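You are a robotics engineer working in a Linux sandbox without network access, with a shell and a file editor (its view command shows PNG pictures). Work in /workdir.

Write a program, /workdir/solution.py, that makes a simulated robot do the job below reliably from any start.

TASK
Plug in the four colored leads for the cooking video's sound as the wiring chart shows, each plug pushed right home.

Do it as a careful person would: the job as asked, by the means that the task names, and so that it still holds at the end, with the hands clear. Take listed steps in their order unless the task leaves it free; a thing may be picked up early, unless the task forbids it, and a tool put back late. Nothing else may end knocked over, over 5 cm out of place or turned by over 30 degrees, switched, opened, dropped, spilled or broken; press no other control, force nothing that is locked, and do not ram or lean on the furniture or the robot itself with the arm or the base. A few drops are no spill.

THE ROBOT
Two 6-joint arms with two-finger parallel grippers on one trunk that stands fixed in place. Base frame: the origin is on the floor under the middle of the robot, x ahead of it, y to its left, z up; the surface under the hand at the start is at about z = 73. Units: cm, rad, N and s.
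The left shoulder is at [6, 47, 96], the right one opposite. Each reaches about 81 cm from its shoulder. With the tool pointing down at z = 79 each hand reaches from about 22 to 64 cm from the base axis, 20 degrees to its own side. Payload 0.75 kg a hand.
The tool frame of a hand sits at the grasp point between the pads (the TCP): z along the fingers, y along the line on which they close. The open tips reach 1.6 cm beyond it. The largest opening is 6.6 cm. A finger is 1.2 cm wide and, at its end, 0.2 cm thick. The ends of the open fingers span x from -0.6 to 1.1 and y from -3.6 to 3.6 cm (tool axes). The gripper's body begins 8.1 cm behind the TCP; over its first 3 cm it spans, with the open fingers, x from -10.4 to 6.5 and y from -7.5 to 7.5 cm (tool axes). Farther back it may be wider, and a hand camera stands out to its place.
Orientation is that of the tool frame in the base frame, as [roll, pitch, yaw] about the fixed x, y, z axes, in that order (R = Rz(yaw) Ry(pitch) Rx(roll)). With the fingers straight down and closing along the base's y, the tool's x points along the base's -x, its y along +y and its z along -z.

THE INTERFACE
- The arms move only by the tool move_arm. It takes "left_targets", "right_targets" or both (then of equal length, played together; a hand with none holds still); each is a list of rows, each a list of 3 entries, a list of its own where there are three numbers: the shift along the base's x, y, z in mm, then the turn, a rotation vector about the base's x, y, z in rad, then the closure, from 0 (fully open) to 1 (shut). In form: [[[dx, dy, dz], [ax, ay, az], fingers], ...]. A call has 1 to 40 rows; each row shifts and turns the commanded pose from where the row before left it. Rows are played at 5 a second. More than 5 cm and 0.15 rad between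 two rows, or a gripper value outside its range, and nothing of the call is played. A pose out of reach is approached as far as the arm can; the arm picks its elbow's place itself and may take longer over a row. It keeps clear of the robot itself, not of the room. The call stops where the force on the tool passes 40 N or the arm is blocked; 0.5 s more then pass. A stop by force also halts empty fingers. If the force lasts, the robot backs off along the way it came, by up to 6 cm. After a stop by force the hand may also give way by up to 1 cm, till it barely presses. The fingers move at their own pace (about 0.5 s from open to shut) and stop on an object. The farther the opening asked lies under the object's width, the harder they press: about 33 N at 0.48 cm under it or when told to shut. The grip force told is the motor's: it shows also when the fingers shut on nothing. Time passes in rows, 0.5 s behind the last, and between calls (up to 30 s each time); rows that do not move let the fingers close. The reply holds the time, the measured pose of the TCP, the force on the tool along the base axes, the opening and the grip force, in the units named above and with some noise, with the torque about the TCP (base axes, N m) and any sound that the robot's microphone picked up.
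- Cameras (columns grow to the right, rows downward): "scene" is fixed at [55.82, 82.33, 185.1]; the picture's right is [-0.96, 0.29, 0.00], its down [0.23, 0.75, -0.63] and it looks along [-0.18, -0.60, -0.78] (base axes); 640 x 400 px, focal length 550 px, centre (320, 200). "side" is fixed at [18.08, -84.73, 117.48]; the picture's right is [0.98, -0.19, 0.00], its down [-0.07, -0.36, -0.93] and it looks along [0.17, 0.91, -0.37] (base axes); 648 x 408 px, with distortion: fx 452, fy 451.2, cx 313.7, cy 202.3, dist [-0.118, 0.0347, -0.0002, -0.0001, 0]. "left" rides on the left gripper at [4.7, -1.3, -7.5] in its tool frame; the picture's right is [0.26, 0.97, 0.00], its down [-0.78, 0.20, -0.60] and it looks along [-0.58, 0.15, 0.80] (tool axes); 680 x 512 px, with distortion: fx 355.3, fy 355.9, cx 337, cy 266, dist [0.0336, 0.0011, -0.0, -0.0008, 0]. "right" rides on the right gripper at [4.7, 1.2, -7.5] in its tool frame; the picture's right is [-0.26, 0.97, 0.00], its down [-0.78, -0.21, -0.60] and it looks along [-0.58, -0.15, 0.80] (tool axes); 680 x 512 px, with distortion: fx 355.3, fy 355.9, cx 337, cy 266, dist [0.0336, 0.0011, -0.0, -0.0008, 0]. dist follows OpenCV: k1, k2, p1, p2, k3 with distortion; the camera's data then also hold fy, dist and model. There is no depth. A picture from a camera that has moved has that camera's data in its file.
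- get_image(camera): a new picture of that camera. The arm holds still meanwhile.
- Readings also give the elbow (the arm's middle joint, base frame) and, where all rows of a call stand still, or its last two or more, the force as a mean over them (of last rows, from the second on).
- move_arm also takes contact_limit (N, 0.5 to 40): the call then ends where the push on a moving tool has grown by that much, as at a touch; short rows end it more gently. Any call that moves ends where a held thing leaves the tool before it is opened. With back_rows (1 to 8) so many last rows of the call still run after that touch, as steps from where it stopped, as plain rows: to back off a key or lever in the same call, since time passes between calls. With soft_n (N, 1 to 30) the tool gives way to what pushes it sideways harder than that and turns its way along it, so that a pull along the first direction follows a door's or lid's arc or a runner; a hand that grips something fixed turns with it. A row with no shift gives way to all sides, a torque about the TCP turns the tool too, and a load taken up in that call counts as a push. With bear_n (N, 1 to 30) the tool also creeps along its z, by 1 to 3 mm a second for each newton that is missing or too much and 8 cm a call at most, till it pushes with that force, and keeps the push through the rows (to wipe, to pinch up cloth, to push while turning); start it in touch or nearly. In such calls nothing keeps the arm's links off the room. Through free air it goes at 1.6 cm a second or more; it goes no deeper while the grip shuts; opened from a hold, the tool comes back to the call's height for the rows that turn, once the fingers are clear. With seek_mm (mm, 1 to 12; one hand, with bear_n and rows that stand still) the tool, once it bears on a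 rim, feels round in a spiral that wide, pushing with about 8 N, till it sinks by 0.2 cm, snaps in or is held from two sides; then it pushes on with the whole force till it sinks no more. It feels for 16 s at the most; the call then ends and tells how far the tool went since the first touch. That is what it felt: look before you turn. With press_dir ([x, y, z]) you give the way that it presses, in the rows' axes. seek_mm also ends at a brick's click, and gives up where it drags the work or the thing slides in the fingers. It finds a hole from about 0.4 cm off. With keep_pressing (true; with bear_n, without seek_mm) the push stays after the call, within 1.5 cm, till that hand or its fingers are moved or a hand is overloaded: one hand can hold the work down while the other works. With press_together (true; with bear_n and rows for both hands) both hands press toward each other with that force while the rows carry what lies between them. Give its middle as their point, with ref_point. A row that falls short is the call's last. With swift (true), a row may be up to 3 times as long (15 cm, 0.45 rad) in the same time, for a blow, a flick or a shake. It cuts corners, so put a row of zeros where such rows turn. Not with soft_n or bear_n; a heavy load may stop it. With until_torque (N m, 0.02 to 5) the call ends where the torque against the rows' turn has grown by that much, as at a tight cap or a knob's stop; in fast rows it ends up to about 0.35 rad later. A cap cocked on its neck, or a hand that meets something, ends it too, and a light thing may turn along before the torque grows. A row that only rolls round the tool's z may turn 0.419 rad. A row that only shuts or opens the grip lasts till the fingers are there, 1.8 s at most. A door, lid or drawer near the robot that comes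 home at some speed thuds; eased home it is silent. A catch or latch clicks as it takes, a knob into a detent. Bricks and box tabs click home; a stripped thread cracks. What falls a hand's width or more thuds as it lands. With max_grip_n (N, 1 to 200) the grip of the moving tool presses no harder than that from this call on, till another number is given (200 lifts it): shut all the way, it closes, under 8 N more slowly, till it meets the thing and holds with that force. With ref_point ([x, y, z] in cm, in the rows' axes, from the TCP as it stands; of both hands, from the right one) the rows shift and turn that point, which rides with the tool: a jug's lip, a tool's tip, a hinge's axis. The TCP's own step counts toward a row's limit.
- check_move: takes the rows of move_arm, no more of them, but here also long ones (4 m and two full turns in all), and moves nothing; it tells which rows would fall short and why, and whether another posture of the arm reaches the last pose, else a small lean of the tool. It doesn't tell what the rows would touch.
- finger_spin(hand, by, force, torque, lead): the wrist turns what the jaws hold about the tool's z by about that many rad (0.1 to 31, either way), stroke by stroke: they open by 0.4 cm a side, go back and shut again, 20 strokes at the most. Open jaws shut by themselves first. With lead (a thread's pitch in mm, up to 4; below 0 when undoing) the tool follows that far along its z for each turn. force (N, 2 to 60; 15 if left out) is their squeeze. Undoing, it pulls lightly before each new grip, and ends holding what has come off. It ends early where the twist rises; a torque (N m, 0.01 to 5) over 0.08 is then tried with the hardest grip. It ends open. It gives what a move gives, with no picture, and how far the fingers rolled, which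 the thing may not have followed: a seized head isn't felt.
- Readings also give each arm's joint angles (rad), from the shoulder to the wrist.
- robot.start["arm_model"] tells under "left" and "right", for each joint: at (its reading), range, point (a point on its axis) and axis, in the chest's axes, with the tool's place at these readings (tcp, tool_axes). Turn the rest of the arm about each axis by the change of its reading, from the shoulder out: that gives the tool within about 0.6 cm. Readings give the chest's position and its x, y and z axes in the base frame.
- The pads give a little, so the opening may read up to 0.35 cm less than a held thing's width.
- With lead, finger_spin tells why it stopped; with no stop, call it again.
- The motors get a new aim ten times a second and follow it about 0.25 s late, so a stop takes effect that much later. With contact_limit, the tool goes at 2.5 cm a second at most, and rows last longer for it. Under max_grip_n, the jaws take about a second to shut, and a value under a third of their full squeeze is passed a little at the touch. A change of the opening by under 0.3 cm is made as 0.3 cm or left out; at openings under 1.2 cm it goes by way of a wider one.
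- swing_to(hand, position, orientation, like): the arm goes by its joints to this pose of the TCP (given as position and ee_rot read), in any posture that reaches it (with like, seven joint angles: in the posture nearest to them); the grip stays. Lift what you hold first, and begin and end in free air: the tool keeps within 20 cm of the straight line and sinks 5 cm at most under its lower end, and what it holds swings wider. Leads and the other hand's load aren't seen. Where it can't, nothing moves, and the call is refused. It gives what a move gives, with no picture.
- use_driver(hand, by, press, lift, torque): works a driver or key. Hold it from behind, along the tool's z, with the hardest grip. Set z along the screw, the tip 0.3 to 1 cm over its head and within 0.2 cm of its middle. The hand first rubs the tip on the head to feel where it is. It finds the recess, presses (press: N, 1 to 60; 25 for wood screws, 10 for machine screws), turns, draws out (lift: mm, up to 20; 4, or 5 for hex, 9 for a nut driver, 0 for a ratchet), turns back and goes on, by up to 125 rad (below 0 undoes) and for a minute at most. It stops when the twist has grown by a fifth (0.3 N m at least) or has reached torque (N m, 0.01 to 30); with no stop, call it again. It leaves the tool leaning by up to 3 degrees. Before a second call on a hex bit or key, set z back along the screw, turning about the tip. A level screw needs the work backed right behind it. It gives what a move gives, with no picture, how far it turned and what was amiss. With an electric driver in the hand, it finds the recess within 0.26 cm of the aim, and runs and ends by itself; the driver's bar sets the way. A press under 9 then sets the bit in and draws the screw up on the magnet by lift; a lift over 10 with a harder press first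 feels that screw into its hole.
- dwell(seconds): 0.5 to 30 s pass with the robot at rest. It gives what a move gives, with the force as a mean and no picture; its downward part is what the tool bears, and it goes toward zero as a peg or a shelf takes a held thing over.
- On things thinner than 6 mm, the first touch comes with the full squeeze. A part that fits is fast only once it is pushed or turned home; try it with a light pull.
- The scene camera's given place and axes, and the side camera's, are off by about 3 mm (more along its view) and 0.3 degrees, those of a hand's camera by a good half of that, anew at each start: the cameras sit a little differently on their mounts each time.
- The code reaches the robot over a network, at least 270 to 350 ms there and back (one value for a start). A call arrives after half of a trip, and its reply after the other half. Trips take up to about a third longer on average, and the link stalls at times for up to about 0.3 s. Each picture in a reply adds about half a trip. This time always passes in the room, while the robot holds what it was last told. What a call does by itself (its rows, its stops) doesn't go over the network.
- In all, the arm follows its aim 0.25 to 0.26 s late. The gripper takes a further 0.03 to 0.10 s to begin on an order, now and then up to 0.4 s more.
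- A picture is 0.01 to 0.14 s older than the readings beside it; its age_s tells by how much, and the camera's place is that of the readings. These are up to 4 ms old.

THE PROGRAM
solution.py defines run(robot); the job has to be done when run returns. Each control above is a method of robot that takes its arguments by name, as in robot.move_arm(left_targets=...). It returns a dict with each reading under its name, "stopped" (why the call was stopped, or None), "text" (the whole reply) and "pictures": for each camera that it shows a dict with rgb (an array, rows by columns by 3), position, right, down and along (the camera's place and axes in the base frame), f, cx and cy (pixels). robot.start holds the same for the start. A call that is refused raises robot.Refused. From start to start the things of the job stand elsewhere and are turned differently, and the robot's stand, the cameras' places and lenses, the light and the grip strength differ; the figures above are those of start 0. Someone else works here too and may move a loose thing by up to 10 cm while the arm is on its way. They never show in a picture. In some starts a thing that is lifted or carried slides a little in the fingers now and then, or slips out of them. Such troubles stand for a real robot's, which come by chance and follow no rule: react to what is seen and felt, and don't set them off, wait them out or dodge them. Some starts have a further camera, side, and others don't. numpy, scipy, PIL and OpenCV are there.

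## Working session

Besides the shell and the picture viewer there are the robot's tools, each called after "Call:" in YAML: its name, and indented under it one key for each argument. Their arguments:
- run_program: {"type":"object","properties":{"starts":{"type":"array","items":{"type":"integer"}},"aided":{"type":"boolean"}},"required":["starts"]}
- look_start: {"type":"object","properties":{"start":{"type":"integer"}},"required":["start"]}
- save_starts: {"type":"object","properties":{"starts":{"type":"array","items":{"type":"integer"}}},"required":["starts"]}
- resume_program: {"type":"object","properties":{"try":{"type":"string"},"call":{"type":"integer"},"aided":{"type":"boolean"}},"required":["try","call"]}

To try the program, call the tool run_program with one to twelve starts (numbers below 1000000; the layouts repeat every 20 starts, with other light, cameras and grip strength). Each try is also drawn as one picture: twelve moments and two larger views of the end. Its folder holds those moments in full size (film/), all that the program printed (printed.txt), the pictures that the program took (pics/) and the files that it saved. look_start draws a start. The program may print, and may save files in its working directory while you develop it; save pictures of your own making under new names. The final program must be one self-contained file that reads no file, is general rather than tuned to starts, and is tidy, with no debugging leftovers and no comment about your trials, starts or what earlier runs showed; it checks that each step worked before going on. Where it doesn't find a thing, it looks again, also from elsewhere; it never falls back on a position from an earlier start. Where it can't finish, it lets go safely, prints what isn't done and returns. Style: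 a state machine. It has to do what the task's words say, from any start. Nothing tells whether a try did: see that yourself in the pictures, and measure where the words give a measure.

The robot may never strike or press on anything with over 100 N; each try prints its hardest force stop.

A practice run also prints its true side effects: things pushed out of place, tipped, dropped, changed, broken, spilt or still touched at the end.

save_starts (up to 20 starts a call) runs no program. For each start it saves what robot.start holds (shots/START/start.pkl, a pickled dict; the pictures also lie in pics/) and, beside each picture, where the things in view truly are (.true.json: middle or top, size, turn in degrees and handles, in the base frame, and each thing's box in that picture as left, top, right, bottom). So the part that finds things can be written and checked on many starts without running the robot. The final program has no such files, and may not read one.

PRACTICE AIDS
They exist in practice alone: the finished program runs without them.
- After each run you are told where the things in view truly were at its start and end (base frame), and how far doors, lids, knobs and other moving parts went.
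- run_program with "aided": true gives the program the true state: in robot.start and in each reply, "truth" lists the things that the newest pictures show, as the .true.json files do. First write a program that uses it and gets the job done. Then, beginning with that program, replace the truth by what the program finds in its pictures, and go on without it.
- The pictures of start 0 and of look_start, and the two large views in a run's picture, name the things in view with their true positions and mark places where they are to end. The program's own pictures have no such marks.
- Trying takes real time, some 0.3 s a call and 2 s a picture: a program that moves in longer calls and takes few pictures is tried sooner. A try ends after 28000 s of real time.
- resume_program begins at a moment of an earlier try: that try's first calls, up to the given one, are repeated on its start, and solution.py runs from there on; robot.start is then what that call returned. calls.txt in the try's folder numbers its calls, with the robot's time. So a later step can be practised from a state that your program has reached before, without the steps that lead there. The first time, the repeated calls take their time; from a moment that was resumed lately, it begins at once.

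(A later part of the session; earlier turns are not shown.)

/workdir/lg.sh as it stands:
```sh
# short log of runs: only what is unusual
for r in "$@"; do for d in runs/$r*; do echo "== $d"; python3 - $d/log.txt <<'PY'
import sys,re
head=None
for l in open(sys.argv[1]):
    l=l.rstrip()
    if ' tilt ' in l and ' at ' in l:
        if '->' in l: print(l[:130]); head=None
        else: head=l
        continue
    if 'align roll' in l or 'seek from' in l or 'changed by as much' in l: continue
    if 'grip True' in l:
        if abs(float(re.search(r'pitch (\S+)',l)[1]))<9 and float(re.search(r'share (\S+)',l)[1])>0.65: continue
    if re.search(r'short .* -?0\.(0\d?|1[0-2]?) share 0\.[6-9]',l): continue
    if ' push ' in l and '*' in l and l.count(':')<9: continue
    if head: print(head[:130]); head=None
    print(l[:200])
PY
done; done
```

```bash
cd /workdir && sh lg.sh 033 | cut -c1-190 | head -120
```

```text
== runs/033_start27
[22 c83 t157] mixer POWER right tilt 8 at [-10.9 -33.1   0.7] -3 ('->', array([ -9.  , -36.08]), np.float64(-25.0), 'ROOM')
[31 c127 t242] blue microphone OUT left tilt 29 at [-8.6 -4.7  0.9] -14 ('->', array([-9.  , -0.73]), np.float64(0.0), 'ROOM')
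[34 c143 t266] mixer MIC 2 left tilt 29 at [-12.5 -11.4   0.8] -11
[38 c179 t338]    push 12:0.56(10,2,3) 12:0.55(13,-1,4) 15:0.54(22,-7,2) 18:0.50(21,0,2) 21:0.37(19,0,2) 24:0.16(23,-4,2) 27:0.09(1,-2,-1)S 25:-0.14(27,-8,3)* 28:-0.12(3,-3,0)*S to [ 3.11 -0
[39 c184 t349] mixer LINE right tilt 29 at [ -7.9 -17.4   0.7] -5
[40 c186 t353] !! mixer LINE: the plug does not lie as it did
[41 c191 t361] !! mixer LINE: the plug lies out of reach
[42 c194 t367] !! mixer LINE: the plug lies out of reach
[43 c197 t373] mixer LINE right tilt 29 at [ -2.7 -17.9   1. ] -37
[44 c205 t386] !! mixer LINE: the fingers closed to 1.66 cm, not on the plug alone
[45 c212 t401] mixer MIC 1 left tilt 8 at [-14.9   9.    0.7] 26 ('->', array([-13.,  17.]), np.float64(25.0), 'ROOM')
[46 c214 t404] !! mixer MIC 1: the plug does not lie as it did
[47 c219 t412] mixer MIC 1 left tilt 8 at [-11.6   7.6   0.8] -5 ('->', array([-13.  ,  16.63]), np.float64(25.0), 'ROOM')
[50 c235 t437] blue microphone OUT left tilt 41 at [-8.5 -0.6  0.8] -15
[51 c237 t442] !! blue microphone OUT: the plug does not lie as it did
[57 c274 t514] mixer MIC 1 left tilt 29 at [-12.8  16.7   0.8] 41
[58 c276 t518] !! mixer MIC 1: the plug does not lie as it did
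[59 c281 t526] mixer MIC 1 left tilt 29 at [-8.6 17.5  0.7] 35
[63 c315 t600]    push 12:1.14(10,3,0) 12:1.13(14,-1,-2) 15:1.11(23,-8,-2) 18:1.03(23,-1,0) 21:0.96(27,-4,0) 24:0.83(34,-10,0) 27:0.76(1,-2,-1)S 25:0.41(24,-3,2) 25:0.19(26,-4,2) 28:0.14(1,-
[69 c346 t657] mixer LINE right tilt 29 at [ -2.8 -18.    1.2] -38 ('->', array([ -9.  , -11.99]), np.float64(25.0), 'TUG')
[71 c350 t664]    way in [(1, 0), (2, 0)] False
[72 c363 t691] mixer LINE right tilt 29 at [ -6.2 -14.7   0.8] -4
[85 c411 t800] end dict_values([0, 2, 2, 0, 2, 0, 1, 0])
== runs/033_start37
[28 c121 t235] red microphone OUT left tilt 15 at [-7.7 27.6  0.7] -17
[29 c123 t241] !! red microphone OUT: the plug does not lie as it did
[45 c216 t428] mixer POWER right tilt 8 at [ -8.2 -32.2   0.7] -19 ('->', array([ -9.  , -36.23]), np.float64(-25.0), 'ROOM')
[54 c265 t525] mixer POWER right tilt 29 at [ -8.8 -36.4   0.7] -26
[68 c312 t618] end dict_values([1, 0, 0, 0, 0, 0, 1, 0])
== runs/033_start38
[33 c151 t306] mixer LINE right tilt 29 at [-10.3 -15.4   0.7] 7
[34 c153 t310] !! mixer LINE: the plug does not lie as it did
[35 c158 t318] mixer LINE right tilt 35 at [ -3.9 -12.3   0.6] -15
[37 c168 t332]    grip True [-0.15 -0.13  1.12] pitch 11.6 share 0.91 ring True gap 1.2 tip [-1.65  1.6  -2.36]
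[38 c172 t339]    grip True [-0.1  -0.11  1.08] pitch 11.9 share 0.85 ring True gap 1.17 tip [-2.57  0.92 -0.67]
[39 c180 t366]    grip True [-0.18 -0.13  1.18] pitch 10.3 share 0.89 ring False gap 1.2 tip [ 1.2  -0.08  0.02]
[50 c242 t484] battery 12 V right tilt 35 at [ -8.9 -46.3   0.6] 35
[51 c244 t490] !! battery 12 V: the plug does not lie as it did
[52 c249 t498] battery 12 V right tilt 29 at [ -8.8 -45.4   0.7] -59
[65 c294 t594] end dict_values([0, 0, 0, 0, 1, 0, 0, 1])
== runs/033_start39
[22 c93 t176] red microphone OUT left tilt 29 at [-15.   25.2   0.8] 14
[23 c95 t181] !! red microphone OUT: the plug does not lie as it did
[24 c100 t188] red microphone OUT left tilt 41 at [-14.5  24.5   0.8] 61
[28 c130 t255]    push 12:0.88(17,0,-4) 15:0.83(20,0,-2) 18:0.76(22,1,0) 21:0.60(23,2,0) 24:0.43(25,1,-1) 27:0.23(27,2,2) 30:0.02(28,1,1) 33:-0.26(31,0,5)* 33:-0.37(35,2,-3)* to [ 3.34  0.14
[29 c134 t259] mixer MIC 2 left tilt 29 at [ -7.7 -10.7   0.8] 18
[30 c136 t264] !! mixer MIC 2: the plug does not lie as it did
[52 c259 t512] battery 12 V right tilt 15 at [ -8.  -43.2   0.7] 25
[53 c261 t517] !! battery 12 V: the plug does not lie as it did
[54 c266 t525] battery 12 V right tilt 22 at [ -7.9 -42.5   0.7] -48
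[67 c312 t625] end dict_values([1, 0, 0, 1, 0, 0, 0, 1])
== runs/033_start41
[23 c88 t174] blue microphone OUT right tilt 15 at [-15.5  -4.6   0.8] 23 ('->', array([-13.  ,  -7.56]), np.float64(-25.0), 'ROOM
[26 c105 t208] mixer MIC 1 left tilt 29 at [-13.6  11.5   0.7] 5
[30 c136 t271]    push 12:0.89(7,4,-1) 15:0.89(16,-1,2) 18:0.71(17,0,3) 21:0.69(22,-2,7) 24:0.58(24,-3,0) 27:0.24(28,-9,4) 27:0.03(26,-6,2) 30:-0.14(34,-13,1)* 33:-0.14(4,-5,-3)*S to [ 3.15 
[36 c174 t351] mixer MIC 2 right tilt 22 at [-12.2 -11.9   0.8] 25
[37 c176 t355] !! mixer MIC 2: the plug does not lie as it did
[38 c181 t362] mixer MIC 2 right tilt 29 at [-11.8 -11.3   0.8] -29
[42 c216 t438]    push 12:1.12(13,1,1) 15:1.11(20,6,2) 18:1.07(18,0,0) 21:1.04(29,12,3) 24:1.07(0,-1,0)S 22:0.98(24,8,1) 25:0.99(-2,-2,0)S 23:0.93(27,9,1) 26:0.96(-1,-1,0)S 24:0.46(23,7,6) 2
[48 c246 t492] mixer POWER right tilt 0 at [-10.  -32.1   0.7] 34 ('->', array([ -9.  , -36.06]), np.float64(-25.0), 'ROOM')
[57 c291 t571] mixer POWER right tilt 35 at [ -8.7 -36.1   0.8] -11
[70 c344 t684] end dict_values([0, 0, 1, 1, 0, 0, 1, 0])
== runs/033_start44
[28 c122 t242] red microphone OUT left tilt 29 at [-12.5  25.2   0.7] 34
[33 c157 t321]    push 12:1.02(15,0,-5) 15:0.93(16,1,0) 18:0.80(22,0,-3) 21:0.69(22,1,0) 24:0.56(25,3,1) 27:0.37(27,3,2) 30:0.24(29,1,0) 33:0.08(30,3,2) 36:-0.27(28,3,4) 36:-0.49(34,3,2)* 39
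[44 c219 t437] mixer POWER right tilt 8 at [ -7.1 -29.7   0.7] -8 ('->', array([ -9.  , -36.65]), np.float64(-25.0), 'ROOM')
[53 c264 t512] mixer POWER right tilt 29 at [ -8.2 -36.8   0.7] -19
[66 c314 t619] end dict_values([0, 0, 0, 0, 0, 0, 1, 0])
```

View /workdir/runs/033_start27/film.png

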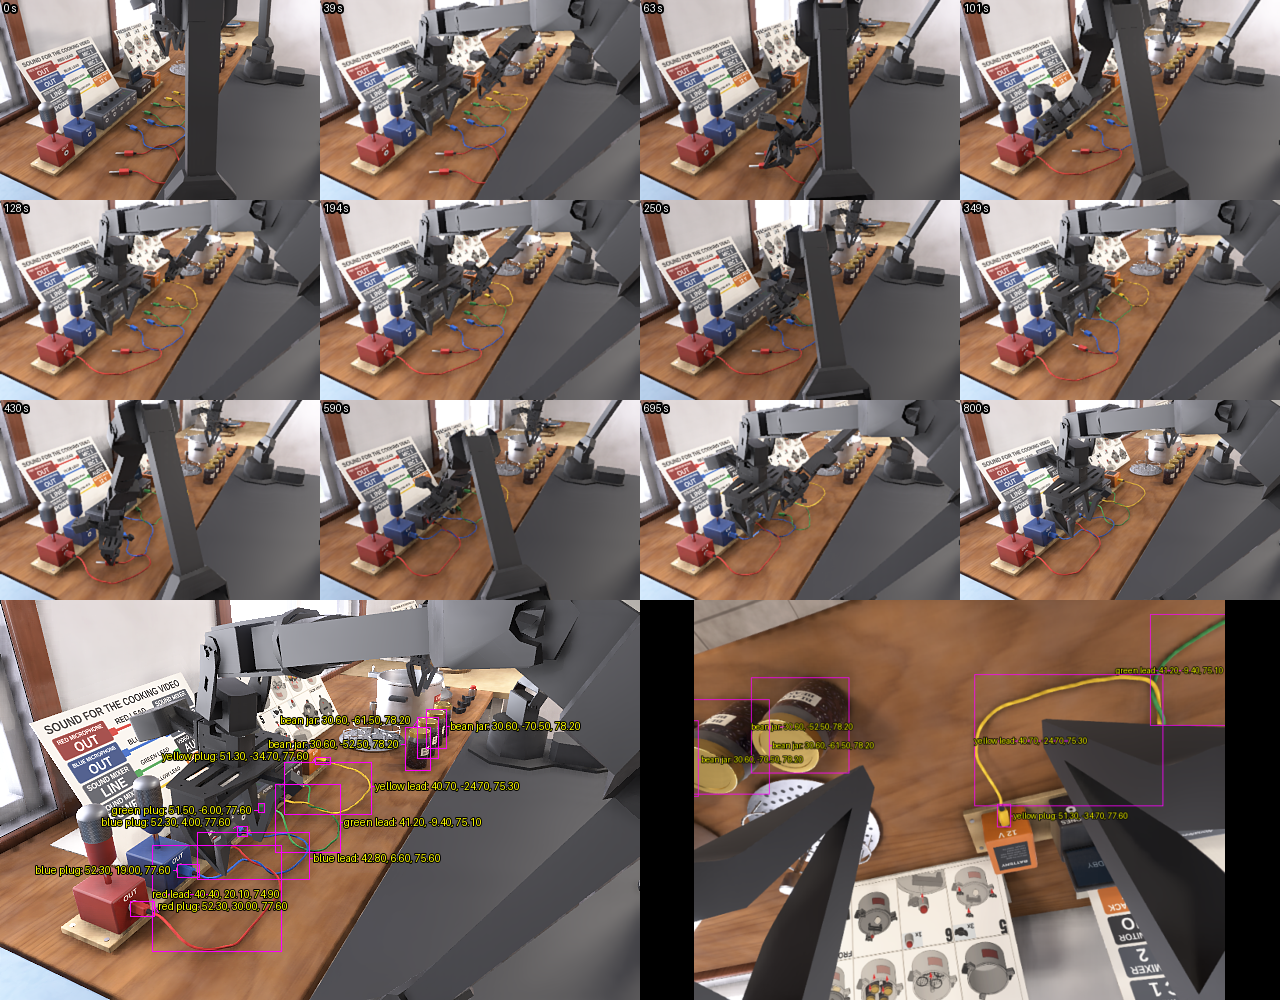

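Call:
run_program:
  starts: [22,23,25,26,28,29,30,31,32,33,34,35]

```text
start 22: the program ran to its end; ended at 669 s after 331 calls; force stops 7, the hardest at 40 N; side effects: none; picture: runs/034_start22/film.png
truly, at the start (base frame, cm): red lead middle [31.7, 24.2, 73.4]; red plug middle [39.9, 34.3, 73.7], turned -59.0 degrees; red plug middle [44.0, 27.4, 73.7], turned -60.0 degrees; blue lead middle [31.9, 14.7, 73.3]; blue plug middle [44.3, 17.2, 73.8], turned -99.0 degrees; blue plug middle [43.6, 9.1, 73.7], turned -97.0 degrees; green lead middle [32.7, -2.5, 73.3]; green plug middle [44.1, -6.2, 73.6], turned -127.0 degrees; green plug middle [39.3, -12.5, 73.6], turned -127.0 degrees; yellow lead middle [24.3, -32.1, 73.0]; yellow plug middle [35.7, -29.4, 73.6], turned -97.0 degrees; yellow plug middle [34.8, -37.4, 73.6], turned -97.0 degrees; first mixer knob middle [57.0, 7.8, 81.4], turned to 0.0 degrees (shut 0.0, open 270.0); second mixer knob middle [57.0, 3.8, 81.4], turned to 0.0 degrees (shut 0.0, open 270.0); mixer phones knob middle [57.0, -0.1, 81.4], turned to 0.0 degrees (shut 0.0, open 270.0); mixer line knob middle [57.0, -4.1, 81.4], turned to 0.0 degrees (shut 0.0, open 270.0)
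truly, at the end (base frame, cm): red lead middle [40.6, 18.9, 74.8]; red plug middle [52.3, 30.0, 77.6], turned -90.0 degrees; red plug middle [52.3, 9.0, 77.6], turned -90.0 degrees; blue lead middle [42.5, 6.3, 75.5]; blue plug middle [52.3, 19.0, 77.6], turned -90.0 degrees; blue plug middle [52.3, 4.0, 77.6], turned -90.0 degrees; green lead middle [40.4, -12.5, 74.8]; green plug middle [51.5, -6.0, 77.6], turned -90.0 degrees; green plug middle [51.5, -20.3, 77.6], turned -90.0 degrees; yellow lead middle [40.6, -22.8, 75.1]; yellow plug middle [51.2, -11.0, 77.6], turned -90.0 degrees; yellow plug middle [51.3, -34.7, 77.6], turned -90.0 degrees; bean jar middle [30.6, -52.5, 78.2], turned -107.0 degrees; bean jar middle [30.6, -61.5, 78.2], turned -90.0 degrees; bean jar middle [30.6, -70.5, 78.2], turned -73.0 degrees; vented sprouter lid middle [47.8, 61.2, 74.5], turned 1.0 degrees
truly, parts that move: first mixer knob turns from 0 (shut) to 270 (open) degrees: 0 at the start, 0 to 0 on the way, 0 at the end; second mixer knob turns from 0 (shut) to 270 (open) degrees: 0 at the start, 0 to 0 on the way, 0 at the end; mixer phones knob turns from 0 (shut) to 270 (open) degrees: 0 at the start, 0 to 0 on the way, 0 at the end; mixer line knob turns from 0 (shut) to 270 (open) degrees: 0 at the start, 0 to 0 on the way, 0 at the end

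start 23: the program ran to its end; ended at 634 s after 319 calls; force stops 5, the hardest at 40 N; side effects: none; picture: runs/034_start23/film.png
truly, at the start (base frame, cm): red lead middle [32.2, 34.9, 73.3]; red plug middle [44.9, 34.4, 73.7], turned -110.0 degrees; red plug middle [42.1, 26.9, 73.7], turned -110.0 degrees; blue lead middle [33.8, 0.9, 73.3]; blue plug middle [43.4, 9.4, 73.7], turned -67.0 degrees; blue plug middle [46.5, 2.0, 73.7], turned -67.0 degrees; green lead middle [33.9, -21.1, 73.3]; green plug middle [41.7, -12.8, 73.6], turned -53.0 degrees; green plug middle [46.6, -19.2, 73.6], turned -53.0 degrees; yellow lead middle [33.6, -37.1, 73.3]; yellow plug middle [40.4, -27.5, 73.6], turned -55.0 degrees; yellow plug middle [45.0, -34.0, 73.6], turned -55.0 degrees; first mixer knob middle [57.0, 7.8, 81.4], turned to 0.0 degrees (shut 0.0, open 270.0); second mixer knob middle [57.0, 3.9, 81.4], turned to 0.0 degrees (shut 0.0, open 270.0); mixer phones knob middle [57.1, -0.1, 81.4], turned to 0.0 degrees (shut 0.0, open 270.0); mixer line knob middle [57.1, -4.1, 81.4], turned to 0.0 degrees (shut 0.0, open 270.0)
truly, at the end (base frame, cm): red lead middle [40.5, 19.3, 75.2]; red plug middle [52.3, 30.0, 77.6], turned -90.0 degrees; red plug middle [52.3, 9.0, 77.6], turned -90.0 degrees; blue lead middle [40.3, 12.0, 74.9]; blue plug middle [52.3, 19.0, 77.6], turned -90.0 degrees; blue plug middle [52.3, 4.0, 77.6], turned -90.0 degrees; green lead middle [40.4, -11.0, 74.9]; green plug middle [51.5, -6.0, 77.6], turned -90.0 degrees; green plug middle [51.5, -20.3, 77.6], turned -90.0 degrees; yellow lead middle [40.6, -22.7, 75.2]; yellow plug middle [51.3, -11.0, 77.6], turned -89.0 degrees; yellow plug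 middle [51.3, -34.7, 77.6], turned -91.0 degrees; bean jar middle [30.6, -52.5, 78.2], turned -107.0 degrees; bean jar middle [30.6, -61.5, 78.2], turned -90.0 degrees; bean jar middle [30.6, -70.5, 78.2], turned -73.0 degrees; vented sprouter lid middle [47.8, 61.2, 74.5], turned 1.0 degrees
truly, parts that move: first mixer knob turns from 0 (shut) to 270 (open) degrees: 0 at the start, 0 to 0 on the way, 0 at the end; second mixer knob turns from 0 (shut) to 270 (open) degrees: 0 at the start, 0 to 0 on the way, 0 at the end; mixer phones knob turns from 0 (shut) to 270 (open) degrees: 0 at the start, 0 to 0 on the way, 0 at the end; mixer line knob turns from 0 (shut) to 270 (open) degrees: 0 at the start, 0 to 0 on the way, 0 at the end

start 25: the program ran to its end; ended at 670 s after 354 calls; force stops 7, the hardest at 40 N; side effects: none; picture: runs/034_start25/film.png
truly, at the start (base frame, cm): red lead middle [25.7, 17.0, 73.4]; red plug middle [36.7, 23.3, 73.7], turned -78.0 degrees; red plug middle [38.3, 15.4, 73.7], turned -79.0 degrees; blue lead middle [24.7, 1.2, 73.3]; blue plug middle [37.4, 3.1, 73.7], turned -101.0 degrees; blue plug middle [36.0, -4.8, 73.7], turned -100.0 degrees; green lead middle [26.4, -26.2, 73.3]; green plug middle [38.3, -24.3, 73.6], turned -100.0 degrees; green plug middle [36.8, -32.2, 73.6], turned -100.0 degrees; yellow lead middle [31.4, -43.9, 73.3]; yellow plug middle [43.1, -42.0, 73.6], turned -101.0 degrees; yellow plug middle [41.5, -49.9, 73.6], turned -101.0 degrees; first mixer knob middle [52.0, -2.2, 81.4], turned to 0.0 degrees (shut 0.0, open 270.0); second mixer knob middle [52.0, -6.2, 81.4], turned to 0.0 degrees (shut 0.0, open 270.0); mixer phones knob middle [52.0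, -10.1, 81.4], turned to 0.0 degrees (shut 0.0, open 270.0); mixer line knob middle [52.0, -14.1, 81.4], turned to 0.0 degrees (shut 0.0, open 270.0)
truly, at the end (base frame, cm): red lead middle [35.4, 9.9, 74.9]; red plug middle [47.3, 20.0, 77.6], turned -90.0 degrees; red plug middle [47.3, -1.0, 77.6], turned -90.0 degrees; blue lead middle [37.4, -3.5, 75.5]; blue plug middle [47.3, 9.0, 77.6], turned -90.0 degrees; blue plug middle [47.3, -6.0, 77.6], turned -90.0 degrees; green lead middle [35.4, -23.0, 74.9]; green plug middle [46.5, -16.0, 77.6], turned -90.0 degrees; green plug middle [46.5, -30.3, 77.6], turned -90.0 degrees; yellow lead middle [35.6, -32.8, 75.2]; yellow plug middle [46.3, -21.0, 77.6], turned -90.0 degrees; yellow plug middle [46.2, -44.7, 77.6], turned -90.0 degrees; vented sprouter lid middle [42.8, 51.2, 74.5], turned 1.0 degrees; bean jar middle [25.6, -62.5, 78.2], turned -107.0 degrees; siphon cap middle [38.0, 62.2, 75.1], turned -90.0 degrees; mixer line knob middle [52.0, -14.1, 81.4], turned to 0.0 degrees (shut 0.0, open 270.0)
truly, parts that move: first mixer knob turns from 0 (shut) to 270 (open) degrees: 0 at the start, 0 to 0 on the way, 0 at the end; second mixer knob turns from 0 (shut) to 270 (open) degrees: 0 at the start, 0 to 0 on the way, 0 at the end; mixer phones knob turns from 0 (shut) to 270 (open) degrees: 0 at the start, 0 to 0 on the way, 0 at the end; mixer line knob turns from 0 (shut) to 270 (open) degrees: 0 at the start, 0 to 0 on the way, 0 at the end

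start 26: the program ran to its end; ended at 612 s after 310 calls; force stops 1, the hardest at 40 N; side effects: none; picture: runs/034_start26/film.png
truly, at the start (base frame, cm): red lead middle [28.2, 24.8, 73.3]; red plug middle [40.7, 27.1, 73.7], turned -98.0 degrees; red plug middle [39.6, 19.2, 73.7], turned -98.0 degrees; blue lead middle [27.8, 4.0, 73.3]; blue plug middle [38.0, 10.4, 73.7], turned -74.0 degrees; blue plug middle [40.9, 3.0, 73.7], turned -79.0 degrees; green lead middle [33.8, -13.7, 73.3]; green plug middle [40.5, -4.4, 73.6], turned -57.0 degrees; green plug middle [45.6, -10.3, 73.6], turned -55.0 degrees; yellow lead middle [32.5, -28.3, 73.3]; yellow plug middle [44.1, -26.1, 73.6], turned -101.0 degrees; yellow plug middle [42.9, -34.1, 73.6], turned -99.0 degrees; first mixer knob middle [57.0, 7.8, 81.4], turned to 0.0 degrees (shut 0.0, open 270.0); second mixer knob middle [57.0, 3.8, 81.4], turned to 0.0 degrees (shut 0.0, open 270.0); mixer line knob middle [57.0, -4.1, 81.4], turned to 0.0 degrees (shut 0.0, open 270.0); mixer phones knob middle [57.0, -0.1, 81.4], turned to 0.0 degrees (shut 0.0, open 270.0)
truly, at the end (base frame, cm): red lead middle [40.5, 19.4, 74.8]; red plug middle [52.3, 30.0, 77.6], turned -90.0 degrees; red plug middle [52.3, 9.0, 77.6], turned -90.0 degrees; blue lead middle [40.4, 11.2, 74.9]; blue plug middle [52.3, 19.0, 77.6], turned -90.0 degrees; blue plug middle [52.3, 4.0, 77.6], turned -90.0 degrees; green lead middle [41.9, -8.4, 75.5]; green plug middle [51.5, -6.0, 77.6], turned -90.0 degrees; green plug middle [51.5, -20.3, 77.6], turned -90.0 degrees; yellow lead middle [40.6, -23.4, 75.0]; yellow plug middle [51.2, -11.0, 77.6], turned -91.0 degrees; yellow plug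 middle [51.3, -34.7, 77.6], turned -90.0 degrees; bean jar middle [30.6, -52.5, 78.2], turned -107.0 degrees; bean jar middle [30.6, -61.5, 78.2], turned -90.0 degrees; bean jar middle [30.6, -70.5, 78.2], turned -73.0 degrees; vented sprouter lid middle [47.8, 61.2, 74.5], turned 1.0 degrees
truly, parts that move: first mixer knob turns from 0 (shut) to 270 (open) degrees: 0 at the start, 0 to 0 on the way, 0 at the end; second mixer knob turns from 0 (shut) to 270 (open) degrees: 0 at the start, 0 to 0 on the way, 0 at the end; mixer line knob turns from 0 (shut) to 270 (open) degrees: 0 at the start, 0 to 0 on the way, 0 at the end; mixer phones knob turns from 0 (shut) to 270 (open) degrees: 0 at the start, 0 to 0 on the way, 0 at the end

start 28: the program ran to its end; ended at 589 s after 310 calls; force stops 6, the hardest at 40 N; side effects: none; picture: runs/034_start28/film.png
truly, at the start (base frame, cm): red lead middle [29.0, 25.2, 73.3]; red plug middle [41.2, 29.0, 73.7], turned -91.0 degrees; red plug middle [41.0, 21.0, 73.7], turned -91.0 degrees; blue lead middle [30.5, 6.1, 73.3]; blue plug middle [42.0, 11.6, 73.7], turned -83.0 degrees; blue plug middle [43.0, 3.7, 73.7], turned -83.0 degrees; green lead middle [35.6, -11.3, 73.3]; green plug middle [46.9, -7.3, 73.6], turned -90.0 degrees; green plug middle [46.9, -15.3, 73.6], turned -90.0 degrees; yellow lead middle [30.7, -31.9, 73.3]; yellow plug middle [42.3, -29.9, 73.6], turned -100.0 degrees; yellow plug middle [40.9, -37.7, 73.6], turned -100.0 degrees; first mixer knob middle [57.0, 7.8, 81.4], turned to 0.0 degrees (shut 0.0, open 270.0); second mixer knob middle [57.0, 3.9, 81.4], turned to 0.0 degrees (shut 0.0, open 270.0); mixer phones knob middle [57.1, -0.1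, 81.4], turned to 0.0 degrees (shut 0.0, open 270.0); mixer line knob middle [57.1, -4.1, 81.4], turned to 0.0 degrees (shut 0.0, open 270.0)
truly, at the end (base frame, cm): red lead middle [40.5, 19.6, 75.1]; red plug middle [52.3, 30.0, 77.6], turned -90.0 degrees; red plug middle [52.3, 9.0, 77.6], turned -90.0 degrees; blue lead middle [40.5, 11.3, 74.9]; blue plug middle [52.3, 19.0, 77.6], turned -90.0 degrees; blue plug middle [52.3, 4.0, 77.6], turned -90.0 degrees; green lead middle [40.4, -12.9, 74.8]; green plug middle [51.5, -6.0, 77.6], turned -90.0 degrees; green plug middle [51.5, -20.3, 77.6], turned -90.0 degrees; yellow lead middle [40.7, -22.8, 75.1]; yellow plug middle [51.3, -11.0, 77.6], turned -90.0 degrees; yellow plug middle [51.3, -34.7, 77.6], turned -90.0 degrees; bean jar middle [30.6, -52.5, 78.2], turned -107.0 degrees; bean jar middle [30.6, -61.5, 78.2], turned -90.0 degrees; bean jar middle [30.6, -70.5, 78.2], turned -73.0 degrees; jar rack middle [48.3, -65.0, 79.2], turned -90.0 degrees
truly, parts that move: first mixer knob turns from 0 (shut) to 270 (open) degrees: 0 at the start, 0 to 0 on the way, 0 at the end; second mixer knob turns from 0 (shut) to 270 (open) degrees: 0 at the start, 0 to 0 on the way, 0 at the end; mixer phones knob turns from 0 (shut) to 270 (open) degrees: 0 at the start, 0 to 0 on the way, 0 at the end; mixer line knob turns from 0 (shut) to 270 (open) degrees: 0 at the start, 0 to 0 on the way, 0 at the end

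start 29: the program ran to its end; ended at 704 s after 353 calls; force stops 3, the hardest at 40 N; side effects: none; picture: runs/034_start29/film.png
truly, at the start (base frame, cm): red lead middle [30.5, 23.8, 73.3]; red plug middle [43.0, 26.4, 73.7], turned -97.0 degrees; red plug middle [42.0, 18.4, 73.7], turned -97.0 degrees; blue lead middle [34.5, 2.3, 73.4]; blue plug middle [46.7, 6.3, 73.7], turned -90.0 degrees; blue plug middle [46.7, -1.8, 73.8], turned -92.0 degrees; green lead middle [34.4, -6.2, 73.3]; green plug middle [46.3, -6.3, 73.6], turned -110.0 degrees; green plug middle [43.8, -13.9, 73.6], turned -108.0 degrees; yellow lead middle [34.7, -33.7, 73.3]; yellow plug middle [42.1, -24.6, 73.6], turned -59.0 degrees; yellow plug middle [46.3, -31.5, 73.6], turned -59.0 degrees; first mixer knob middle [57.0, 7.8, 81.4], turned to 0.0 degrees (shut 0.0, open 270.0); second mixer knob middle [57.0, 3.8, 81.4], turned to 0.0 degrees (shut 0.0, open 270.0); mixer phones knob middle [57.0, -0.1, 81.4], turned to 0.0 degrees (shut 0.0, open 270.0); mixer line knob middle [57.0, -4.1, 81.4], turned to 0.0 degrees (shut 0.0, open 270.0)
truly, at the end (base frame, cm): red lead middle [40.5, 19.6, 75.1]; red plug middle [52.3, 30.0, 77.6], turned -90.0 degrees; red plug middle [52.3, 9.0, 77.6], turned -90.0 degrees; blue lead middle [40.5, 11.2, 74.9]; blue plug middle [52.3, 19.0, 77.6], turned -90.0 degrees; blue plug middle [52.3, 4.0, 77.6], turned -90.0 degrees; green lead middle [40.5, -13.0, 74.8]; green plug middle [51.5, -6.0, 77.6], turned -90.0 degrees; green plug middle [51.5, -20.3, 77.6], turned -90.0 degrees; yellow lead middle [40.7, -23.0, 75.0]; yellow plug middle [51.3, -11.0, 77.6], turned -89.0 degrees; yellow plug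 middle [51.3, -34.7, 77.6], turned -90.0 degrees; bean jar middle [30.6, -52.5, 78.2], turned -107.0 degrees; bean jar middle [30.6, -61.5, 78.2], turned -90.0 degrees; bean jar middle [30.6, -70.5, 78.2], turned -73.0 degrees; vented sprouter lid middle [47.8, 61.2, 74.5], turned 1.0 degrees
truly, parts that move: first mixer knob turns from 0 (shut) to 270 (open) degrees: 0 at the start, 0 to 0 on the way, 0 at the end; second mixer knob turns from 0 (shut) to 270 (open) degrees: 0 at the start, 0 to 0 on the way, 0 at the end; mixer phones knob turns from 0 (shut) to 270 (open) degrees: 0 at the start, 0 to 0 on the way, 0 at the end; mixer line knob turns from 0 (shut) to 270 (open) degrees: 0 at the start, 0 to 0 on the way, 0 at the end

start 30: the program ran to its end; ended at 1263 s after 613 calls; force stops 12, the hardest at 40 N; side effects: none; picture: runs/034_start30/film.png
truly, at the start (base frame, cm): red lead middle [30.7, 29.9, 73.3]; red plug middle [42.0, 35.8, 73.7], turned -81.0 degrees; red plug middle [43.3, 27.9, 73.7], turned -81.0 degrees; blue lead middle [28.1, 1.1, 73.3]; blue plug middle [38.6, 8.4, 73.7], turned -73.0 degrees; blue plug middle [40.9, 0.8, 73.7], turned -73.0 degrees; green lead middle [35.0, -22.2, 73.3]; green plug middle [43.9, -14.2, 73.6], turned -68.0 degrees; green plug middle [47.0, -21.6, 73.6], turned -68.0 degrees; yellow lead middle [27.8, -38.4, 73.2]; yellow plug middle [37.3, -31.5, 73.6], turned -74.0 degrees; yellow plug middle [39.5, -39.2, 73.6], turned -74.0 degrees; mixer line knob middle [57.0, -4.1, 81.4], turned to 0.0 degrees (shut 0.0, open 270.0); mixer phones knob middle [57.0, -0.1, 81.4], turned to 0.0 degrees (shut 0.0, open 270.0); second mixer knob middle [57.0, 3.8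, 81.4], turned to 0.0 degrees (shut 0.0, open 270.0); first mixer knob middle [57.0, 7.8, 81.4], turned to 0.0 degrees (shut 0.0, open 270.0)
truly, at the end (base frame, cm): red lead middle [40.6, 19.1, 75.0]; red plug middle [52.3, 30.0, 77.6], turned -90.0 degrees; red plug middle [52.3, 9.0, 77.6], turned -90.0 degrees; blue lead middle [40.4, 12.3, 74.9]; blue plug middle [52.3, 19.0, 77.6], turned -90.0 degrees; blue plug middle [52.3, 4.0, 77.6], turned -90.0 degrees; green lead middle [40.4, -13.0, 74.8]; green plug middle [51.5, -6.0, 77.6], turned -90.0 degrees; green plug middle [51.5, -20.3, 77.6], turned -90.0 degrees; yellow lead middle [45.1, -24.4, 75.3]; yellow plug middle [51.3, -11.0, 77.6], turned -90.0 degrees; yellow plug middle [51.2, -34.7, 77.5], turned 101.0 degrees; bean jar middle [30.6, -52.5, 78.2], turned -107.0 degrees; bean jar middle [30.6, -61.5, 78.2], turned -90.0 degrees; bean jar middle [30.6, -70.5, 78.2], turned -73.0 degrees; vented sprouter lid middle [47.8, 61.2, 74.5], turned 1.0 degrees
truly, parts that move: mixer line knob turns from 0 (shut) to 270 (open) degrees: 0 at the start, 0 to 0 on the way, 0 at the end; mixer phones knob turns from 0 (shut) to 270 (open) degrees: 0 at the start, 0 to 0 on the way, 0 at the end; second mixer knob turns from 0 (shut) to 270 (open) degrees: 0 at the start, 0 to 0 on the way, 0 at the end; first mixer knob turns from 0 (shut) to 270 (open) degrees: 0 at the start, 0 to 0 on the way, 0 at the end

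start 31: the program ran to its end; ended at 607 s after 312 calls; force stops 2, the hardest at 40 N; side effects: none; picture: runs/034_start31/film.png
truly, at the start (base frame, cm): red lead middle [32.2, 24.1, 73.3]; red plug middle [43.0, 30.9, 73.7], turned -77.0 degrees; red plug middle [44.9, 23.1, 73.7], turned -77.0 degrees; blue lead middle [31.7, 2.3, 73.3]; blue plug middle [43.6, 7.5, 73.7], turned -85.0 degrees; blue plug middle [44.2, -0.4, 73.7], turned -88.0 degrees; green lead middle [33.4, -3.2, 73.4]; green plug middle [45.4, -5.4, 73.6], turned -123.0 degrees; green plug middle [41.0, -12.1, 73.6], turned -121.0 degrees; yellow lead middle [35.7, -39.8, 73.3]; yellow plug middle [42.6, -30.2, 73.6], turned -55.0 degrees; yellow plug middle [47.1, -36.8, 73.6], turned -55.0 degrees; first mixer knob middle [57.0, 12.8, 81.4], turned to 0.0 degrees (shut 0.0, open 270.0); second mixer knob middle [57.0, 8.8, 81.4], turned to 0.0 degrees (shut 0.0, open 270.0); mixer phones knob middle [57.0, 4.9, 81.4], turned to 0.0 degrees (shut 0.0, open 270.0); mixer line knob middle [57.0, 0.9, 81.4], turned to 0.0 degrees (shut 0.0, open 270.0)
truly, at the end (base frame, cm): red lead middle [40.6, 24.6, 74.8]; red plug middle [52.3, 35.0, 77.6], turned -90.0 degrees; red plug middle [52.3, 14.0, 77.6], turned -90.0 degrees; blue lead middle [40.6, 15.1, 74.9]; blue plug middle [52.3, 24.0, 77.6], turned -90.0 degrees; blue plug middle [52.2, 9.0, 77.6], turned -90.0 degrees; green lead middle [41.0, -5.2, 75.0]; green plug middle [51.5, -1.0, 77.6], turned -90.0 degrees; green plug middle [51.5, -15.3, 77.6], turned -91.0 degrees; yellow lead middle [40.8, -17.7, 74.9]; yellow plug middle [51.3, -6.0, 77.6], turned -90.0 degrees; yellow plug middle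 [51.3, -29.7, 77.6], turned -91.0 degrees; bean jar middle [30.6, -47.5, 78.2], turned -107.0 degrees; bean jar middle [30.6, -56.5, 78.2], turned -90.0 degrees; bean jar middle [30.6, -65.5, 78.2], turned -73.0 degrees; jar rack middle [48.3, -60.0, 79.2], turned -90.0 degrees
truly, parts that move: first mixer knob turns from 0 (shut) to 270 (open) degrees: 0 at the start, 0 to 0 on the way, 0 at the end; second mixer knob turns from 0 (shut) to 270 (open) degrees: 0 at the start, 0 to 0 on the way, 0 at the end; mixer phones knob turns from 0 (shut) to 270 (open) degrees: 0 at the start, 0 to 0 on the way, 0 at the end; mixer line knob turns from 0 (shut) to 270 (open) degrees: 0 at the start, 0 to 0 on the way, 0 at the end

start 32: the program ran to its end; ended at 620 s after 322 calls; force stops 0; side effects: none; picture: runs/034_start32/film.png
truly, at the start (base frame, cm): red lead middle [28.9, 37.7, 73.3]; red plug middle [41.2, 41.1, 73.7], turned -93.0 degrees; red plug middle [40.8, 33.1, 73.7], turned -93.0 degrees; blue lead middle [29.0, 8.1, 73.4]; blue plug middle [37.4, 17.7, 73.7], turned -59.0 degrees; blue plug middle [41.5, 10.9, 73.7], turned -59.0 degrees; green lead middle [28.3, -3.9, 73.3]; green plug middle [40.2, -5.5, 73.6], turned -117.0 degrees; green plug middle [36.6, -12.6, 73.6], turned -117.0 degrees; yellow lead middle [28.7, -20.8, 73.3]; yellow plug middle [40.3, -18.7, 73.6], turned -100.0 degrees; yellow plug middle [39.0, -26.6, 73.6], turned -100.0 degrees; mixer line knob middle [57.0, 0.9, 81.4], turned to 0.0 degrees (shut 0.0, open 270.0); first mixer knob middle [57.0, 12.8, 81.4], turned to 0.0 degrees (shut 0.0, open 270.0); mixer phones knob middle [57.0, 4.9, 81.4], turned to 0.0 degrees (shut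 0.0, open 270.0); second mixer knob middle [57.0, 8.8, 81.4], turned to 0.0 degrees (shut 0.0, open 270.0)
truly, at the end (base frame, cm): red lead middle [40.4, 24.4, 75.1]; red plug middle [52.3, 35.0, 77.6], turned -90.0 degrees; red plug middle [52.3, 14.0, 77.6], turned -90.0 degrees; blue lead middle [40.3, 16.7, 74.9]; blue plug middle [52.3, 24.0, 77.6], turned -90.0 degrees; blue plug middle [52.3, 9.0, 77.6], turned -90.0 degrees; green lead middle [40.4, -8.0, 74.9]; green plug middle [51.4, -1.0, 77.6], turned -90.0 degrees; green plug middle [51.5, -15.3, 77.6], turned -90.0 degrees; yellow lead middle [40.6, -17.9, 75.1]; yellow plug middle [51.3, -6.0, 77.6], turned -90.0 degrees; yellow plug middle [51.2, -29.7, 77.5], turned -91.0 degrees; bean jar middle [30.6, -47.5, 78.2], turned -107.0 degrees; bean jar middle [30.6, -56.5, 78.2], turned -90.0 degrees; bean jar middle [30.6, -65.5, 78.2], turned -73.0 degrees; jar rack middle [48.3, -60.0, 79.2], turned -90.0 degrees
truly, parts that move: mixer line knob turns from 0 (shut) to 270 (open) degrees: 0 at the start, 0 to 0 on the way, 0 at the end; first mixer knob turns from 0 (shut) to 270 (open) degrees: 0 at the start, 0 to 0 on the way, 0 at the end; mixer phones knob turns from 0 (shut) to 270 (open) degrees: 0 at the start, 0 to 0 on the way, 0 at the end; second mixer knob turns from 0 (shut) to 270 (open) degrees: 0 at the start, 0 to 0 on the way, 0 at the end

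start 33: the program ran to its end; ended at 592 s after 322 calls; force stops 1, the hardest at 40 N; side effects: none; picture: runs/034_start33/film.png
truly, at the start (base frame, cm): red lead middle [27.8, 19.1, 73.3]; red plug middle [38.2, 26.5, 73.7], turned -73.0 degrees; red plug middle [40.6, 18.8, 73.7], turned -73.0 degrees; blue lead middle [32.2, -0.9, 73.3]; blue plug middle [43.5, 5.1, 73.7], turned -80.0 degrees; blue plug middle [44.8, -2.8, 73.7], turned -80.0 degrees; green lead middle [34.3, -22.7, 73.3]; green plug middle [44.7, -16.8, 73.6], turned -80.0 degrees; green plug middle [46.1, -24.6, 73.6], turned -80.0 degrees; yellow lead middle [32.4, -45.7, 73.3]; yellow plug middle [42.9, -40.3, 73.6], turned -82.0 degrees; yellow plug middle [43.9, -48.2, 73.6], turned -82.0 degrees; first mixer knob middle [57.0, 2.8, 81.4], turned to 0.0 degrees (shut 0.0, open 270.0); second mixer knob middle [57.0, -1.2, 81.4], turned to 0.0 degrees (shut 0.0, open 270.0); mixer phones knob middle [57.0, -5.1, 81.4], turned to 0.0 degrees (shut 0.0, open 270.0); mixer line knob middle [57.0, -9.1, 81.4], turned to 0.0 degrees (shut 0.0, open 270.0)
truly, at the end (base frame, cm): red lead middle [40.5, 14.6, 75.2]; red plug middle [52.3, 25.0, 77.6], turned -90.0 degrees; red plug middle [52.3, 4.0, 77.6], turned -90.0 degrees; blue lead middle [40.5, 6.3, 74.7]; blue plug middle [52.3, 14.0, 77.6], turned -90.0 degrees; blue plug middle [52.3, -1.0, 77.6], turned -90.0 degrees; green lead middle [40.4, -18.0, 74.8]; green plug middle [51.5, -11.0, 77.6], turned -90.0 degrees; green plug middle [51.5, -25.3, 77.6], turned -90.0 degrees; yellow lead middle [40.6, -27.8, 75.1]; yellow plug middle [51.3, -16.0, 77.6], turned -89.0 degrees; yellow plug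 middle [51.3, -39.7, 77.6], turned -90.0 degrees; bean jar middle [30.6, -57.5, 78.2], turned -107.0 degrees; bean jar middle [30.6, -66.5, 78.2], turned -90.0 degrees; vented sprouter lid middle [47.8, 56.2, 74.5], turned 1.0 degrees; siphon cap middle [43.0, 67.2, 75.1], turned -90.0 degrees
truly, parts that move: first mixer knob turns from 0 (shut) to 270 (open) degrees: 0 at the start, 0 to 0 on the way, 0 at the end; second mixer knob turns from 0 (shut) to 270 (open) degrees: 0 at the start, 0 to 0 on the way, 0 at the end; mixer phones knob turns from 0 (shut) to 270 (open) degrees: 0 at the start, 0 to 0 on the way, 0 at the end; mixer line knob turns from 0 (shut) to 270 (open) degrees: 0 at the start, 0 to 0 on the way, 0 at the end

start 34: the program ran to its end; ended at 572 s after 290 calls; force stops 1, the hardest at 40 N; side effects: none; picture: runs/034_start34/film.png
truly, at the start (base frame, cm): red lead middle [32.5, 31.7, 73.3]; red plug middle [43.8, 37.6, 73.7], turned -80.0 degrees; red plug middle [45.1, 29.8, 73.7], turned -80.0 degrees; blue lead middle [33.9, 11.0, 73.3]; blue plug middle [43.8, 19.0, 73.7], turned -70.0 degrees; blue plug middle [46.6, 11.5, 73.7], turned -70.0 degrees; green lead middle [35.1, -21.8, 73.3]; green plug middle [43.8, -13.5, 73.6], turned -66.0 degrees; green plug middle [47.1, -20.8, 73.6], turned -66.0 degrees; yellow lead middle [25.2, -33.4, 73.1]; yellow plug middle [35.1, -27.1, 73.7], turned -77.0 degrees; yellow plug middle [36.8, -34.9, 73.6], turned -77.0 degrees; first mixer knob middle [57.0, 7.8, 81.4], turned to 0.0 degrees (shut 0.0, open 270.0); second mixer knob middle [57.0, 3.8, 81.4], turned to 0.0 degrees (shut 0.0, open 270.0); mixer phones knob middle [57.0, -0.1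, 81.4], turned to 0.0 degrees (shut 0.0, open 270.0); mixer line knob middle [57.0, -4.1, 81.4], turned to 0.0 degrees (shut 0.0, open 270.0)
truly, at the end (base frame, cm): red lead middle [40.5, 19.4, 75.1]; red plug middle [52.3, 30.0, 77.6], turned -90.0 degrees; red plug middle [52.3, 9.0, 77.6], turned -90.0 degrees; blue lead middle [40.3, 11.6, 74.9]; blue plug middle [52.3, 19.0, 77.6], turned -90.0 degrees; blue plug middle [52.3, 4.0, 77.6], turned -90.0 degrees; green lead middle [40.3, -13.4, 74.8]; green plug middle [51.5, -6.0, 77.6], turned -90.0 degrees; green plug middle [51.5, -20.3, 77.6], turned -90.0 degrees; yellow lead middle [40.6, -23.2, 74.9]; yellow plug middle [51.3, -11.0, 77.7], turned -90.0 degrees; yellow plug middle [51.3, -34.7, 77.6], turned -90.0 degrees; bean jar middle [30.6, -52.5, 78.2], turned -107.0 degrees; bean jar middle [30.6, -61.5, 78.2], turned -90.0 degrees; bean jar middle [30.6, -70.5, 78.2], turned -73.0 degrees; vented sprouter lid middle [47.8, 61.2, 74.5], turned 1.0 degrees
truly, parts that move: first mixer knob turns from 0 (shut) to 270 (open) degrees: 0 at the start, 0 to 0 on the way, 0 at the end; second mixer knob turns from 0 (shut) to 270 (open) degrees: 0 at the start, 0 to 0 on the way, 0 at the end; mixer phones knob turns from 0 (shut) to 270 (open) degrees: 0 at the start, 0 to 0 on the way, 0 at the end; mixer line knob turns from 0 (shut) to 270 (open) degrees: 0 at the start, 0 to 0 on the way, 0 at the end

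start 35: the program ran to its end; ended at 619 s after 318 calls; force stops 1, the hardest at 40 N; side effects: none; picture: runs/034_start35/film.png
truly, at the start (base frame, cm): red lead middle [26.2, 25.0, 73.3]; red plug middle [38.7, 22.6, 73.7], turned -119.0 degrees; red plug middle [34.8, 15.6, 73.7], turned -119.0 degrees; blue lead middle [27.4, -6.3, 73.3]; blue plug middle [40.2, -6.4, 73.7], turned -109.0 degrees; blue plug middle [37.6, -14.0, 73.7], turned -109.0 degrees; green lead middle [28.9, -31.8, 73.3]; green plug middle [39.7, -26.6, 73.6], turned -84.0 degrees; green plug middle [40.6, -34.5, 73.6], turned -84.0 degrees; yellow lead middle [29.3, -46.3, 73.4]; yellow plug middle [41.1, -44.9, 73.6], turned -102.0 degrees; yellow plug middle [39.2, -52.7, 73.6], turned -104.0 degrees; first mixer knob middle [52.0, -2.2, 81.4], turned to 0.0 degrees (shut 0.0, open 270.0); second mixer knob middle [52.0, -6.2, 81.4], turned to 0.0 degrees (shut 0.0, open 270.0); mixer phones knob middle [52.0, -10.1, 81.4], turned to 0.0 degrees (shut 0.0, open 270.0); mixer line knob middle [52.0, -14.1, 81.4], turned to 0.0 degrees (shut 0.0, open 270.0)
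truly, at the end (base frame, cm): red lead middle [35.5, 9.3, 75.1]; red plug middle [47.3, 20.0, 77.6], turned -90.0 degrees; red plug middle [47.3, -1.0, 77.6], turned -90.0 degrees; blue lead middle [35.3, 2.0, 74.8]; blue plug middle [47.3, 9.0, 77.6], turned -90.0 degrees; blue plug middle [47.3, -6.0, 77.6], turned -90.0 degrees; green lead middle [35.4, -22.9, 74.8]; green plug middle [46.5, -16.0, 77.6], turned -90.0 degrees; green plug middle [46.5, -30.3, 77.6], turned -90.0 degrees; yellow lead middle [35.7, -32.5, 74.8]; yellow plug middle [46.3, -21.0, 77.6], turned -90.0 degrees; yellow plug middle [46.3, -44.7, 77.6], turned -90.0 degrees; vented sprouter lid middle [42.8, 51.2, 74.5], turned 1.0 degrees; bean jar middle [25.6, -62.5, 78.2], turned -107.0 degrees; mixer line knob middle [52.0, -14.1, 81.4], turned to 0.0 degrees (shut 0.0, open 270.0); siphon cap middle [42.8, 62.2, 75.1], turned -90.0 degrees
truly, parts that move: first mixer knob turns from 0 (shut) to 270 (open) degrees: 0 at the start, 0 to 0 on the way, 0 at the end; second mixer knob turns from 0 (shut) to 270 (open) degrees: 0 at the start, 0 to 0 on the way, 0 at the end; mixer phones knob turns from 0 (shut) to 270 (open) degrees: 0 at the start, 0 to 0 on the way, 0 at the end; mixer line knob turns from 0 (shut) to 270 (open) degrees: 0 at the start, 0 to 0 on the way, 0 at the end
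```

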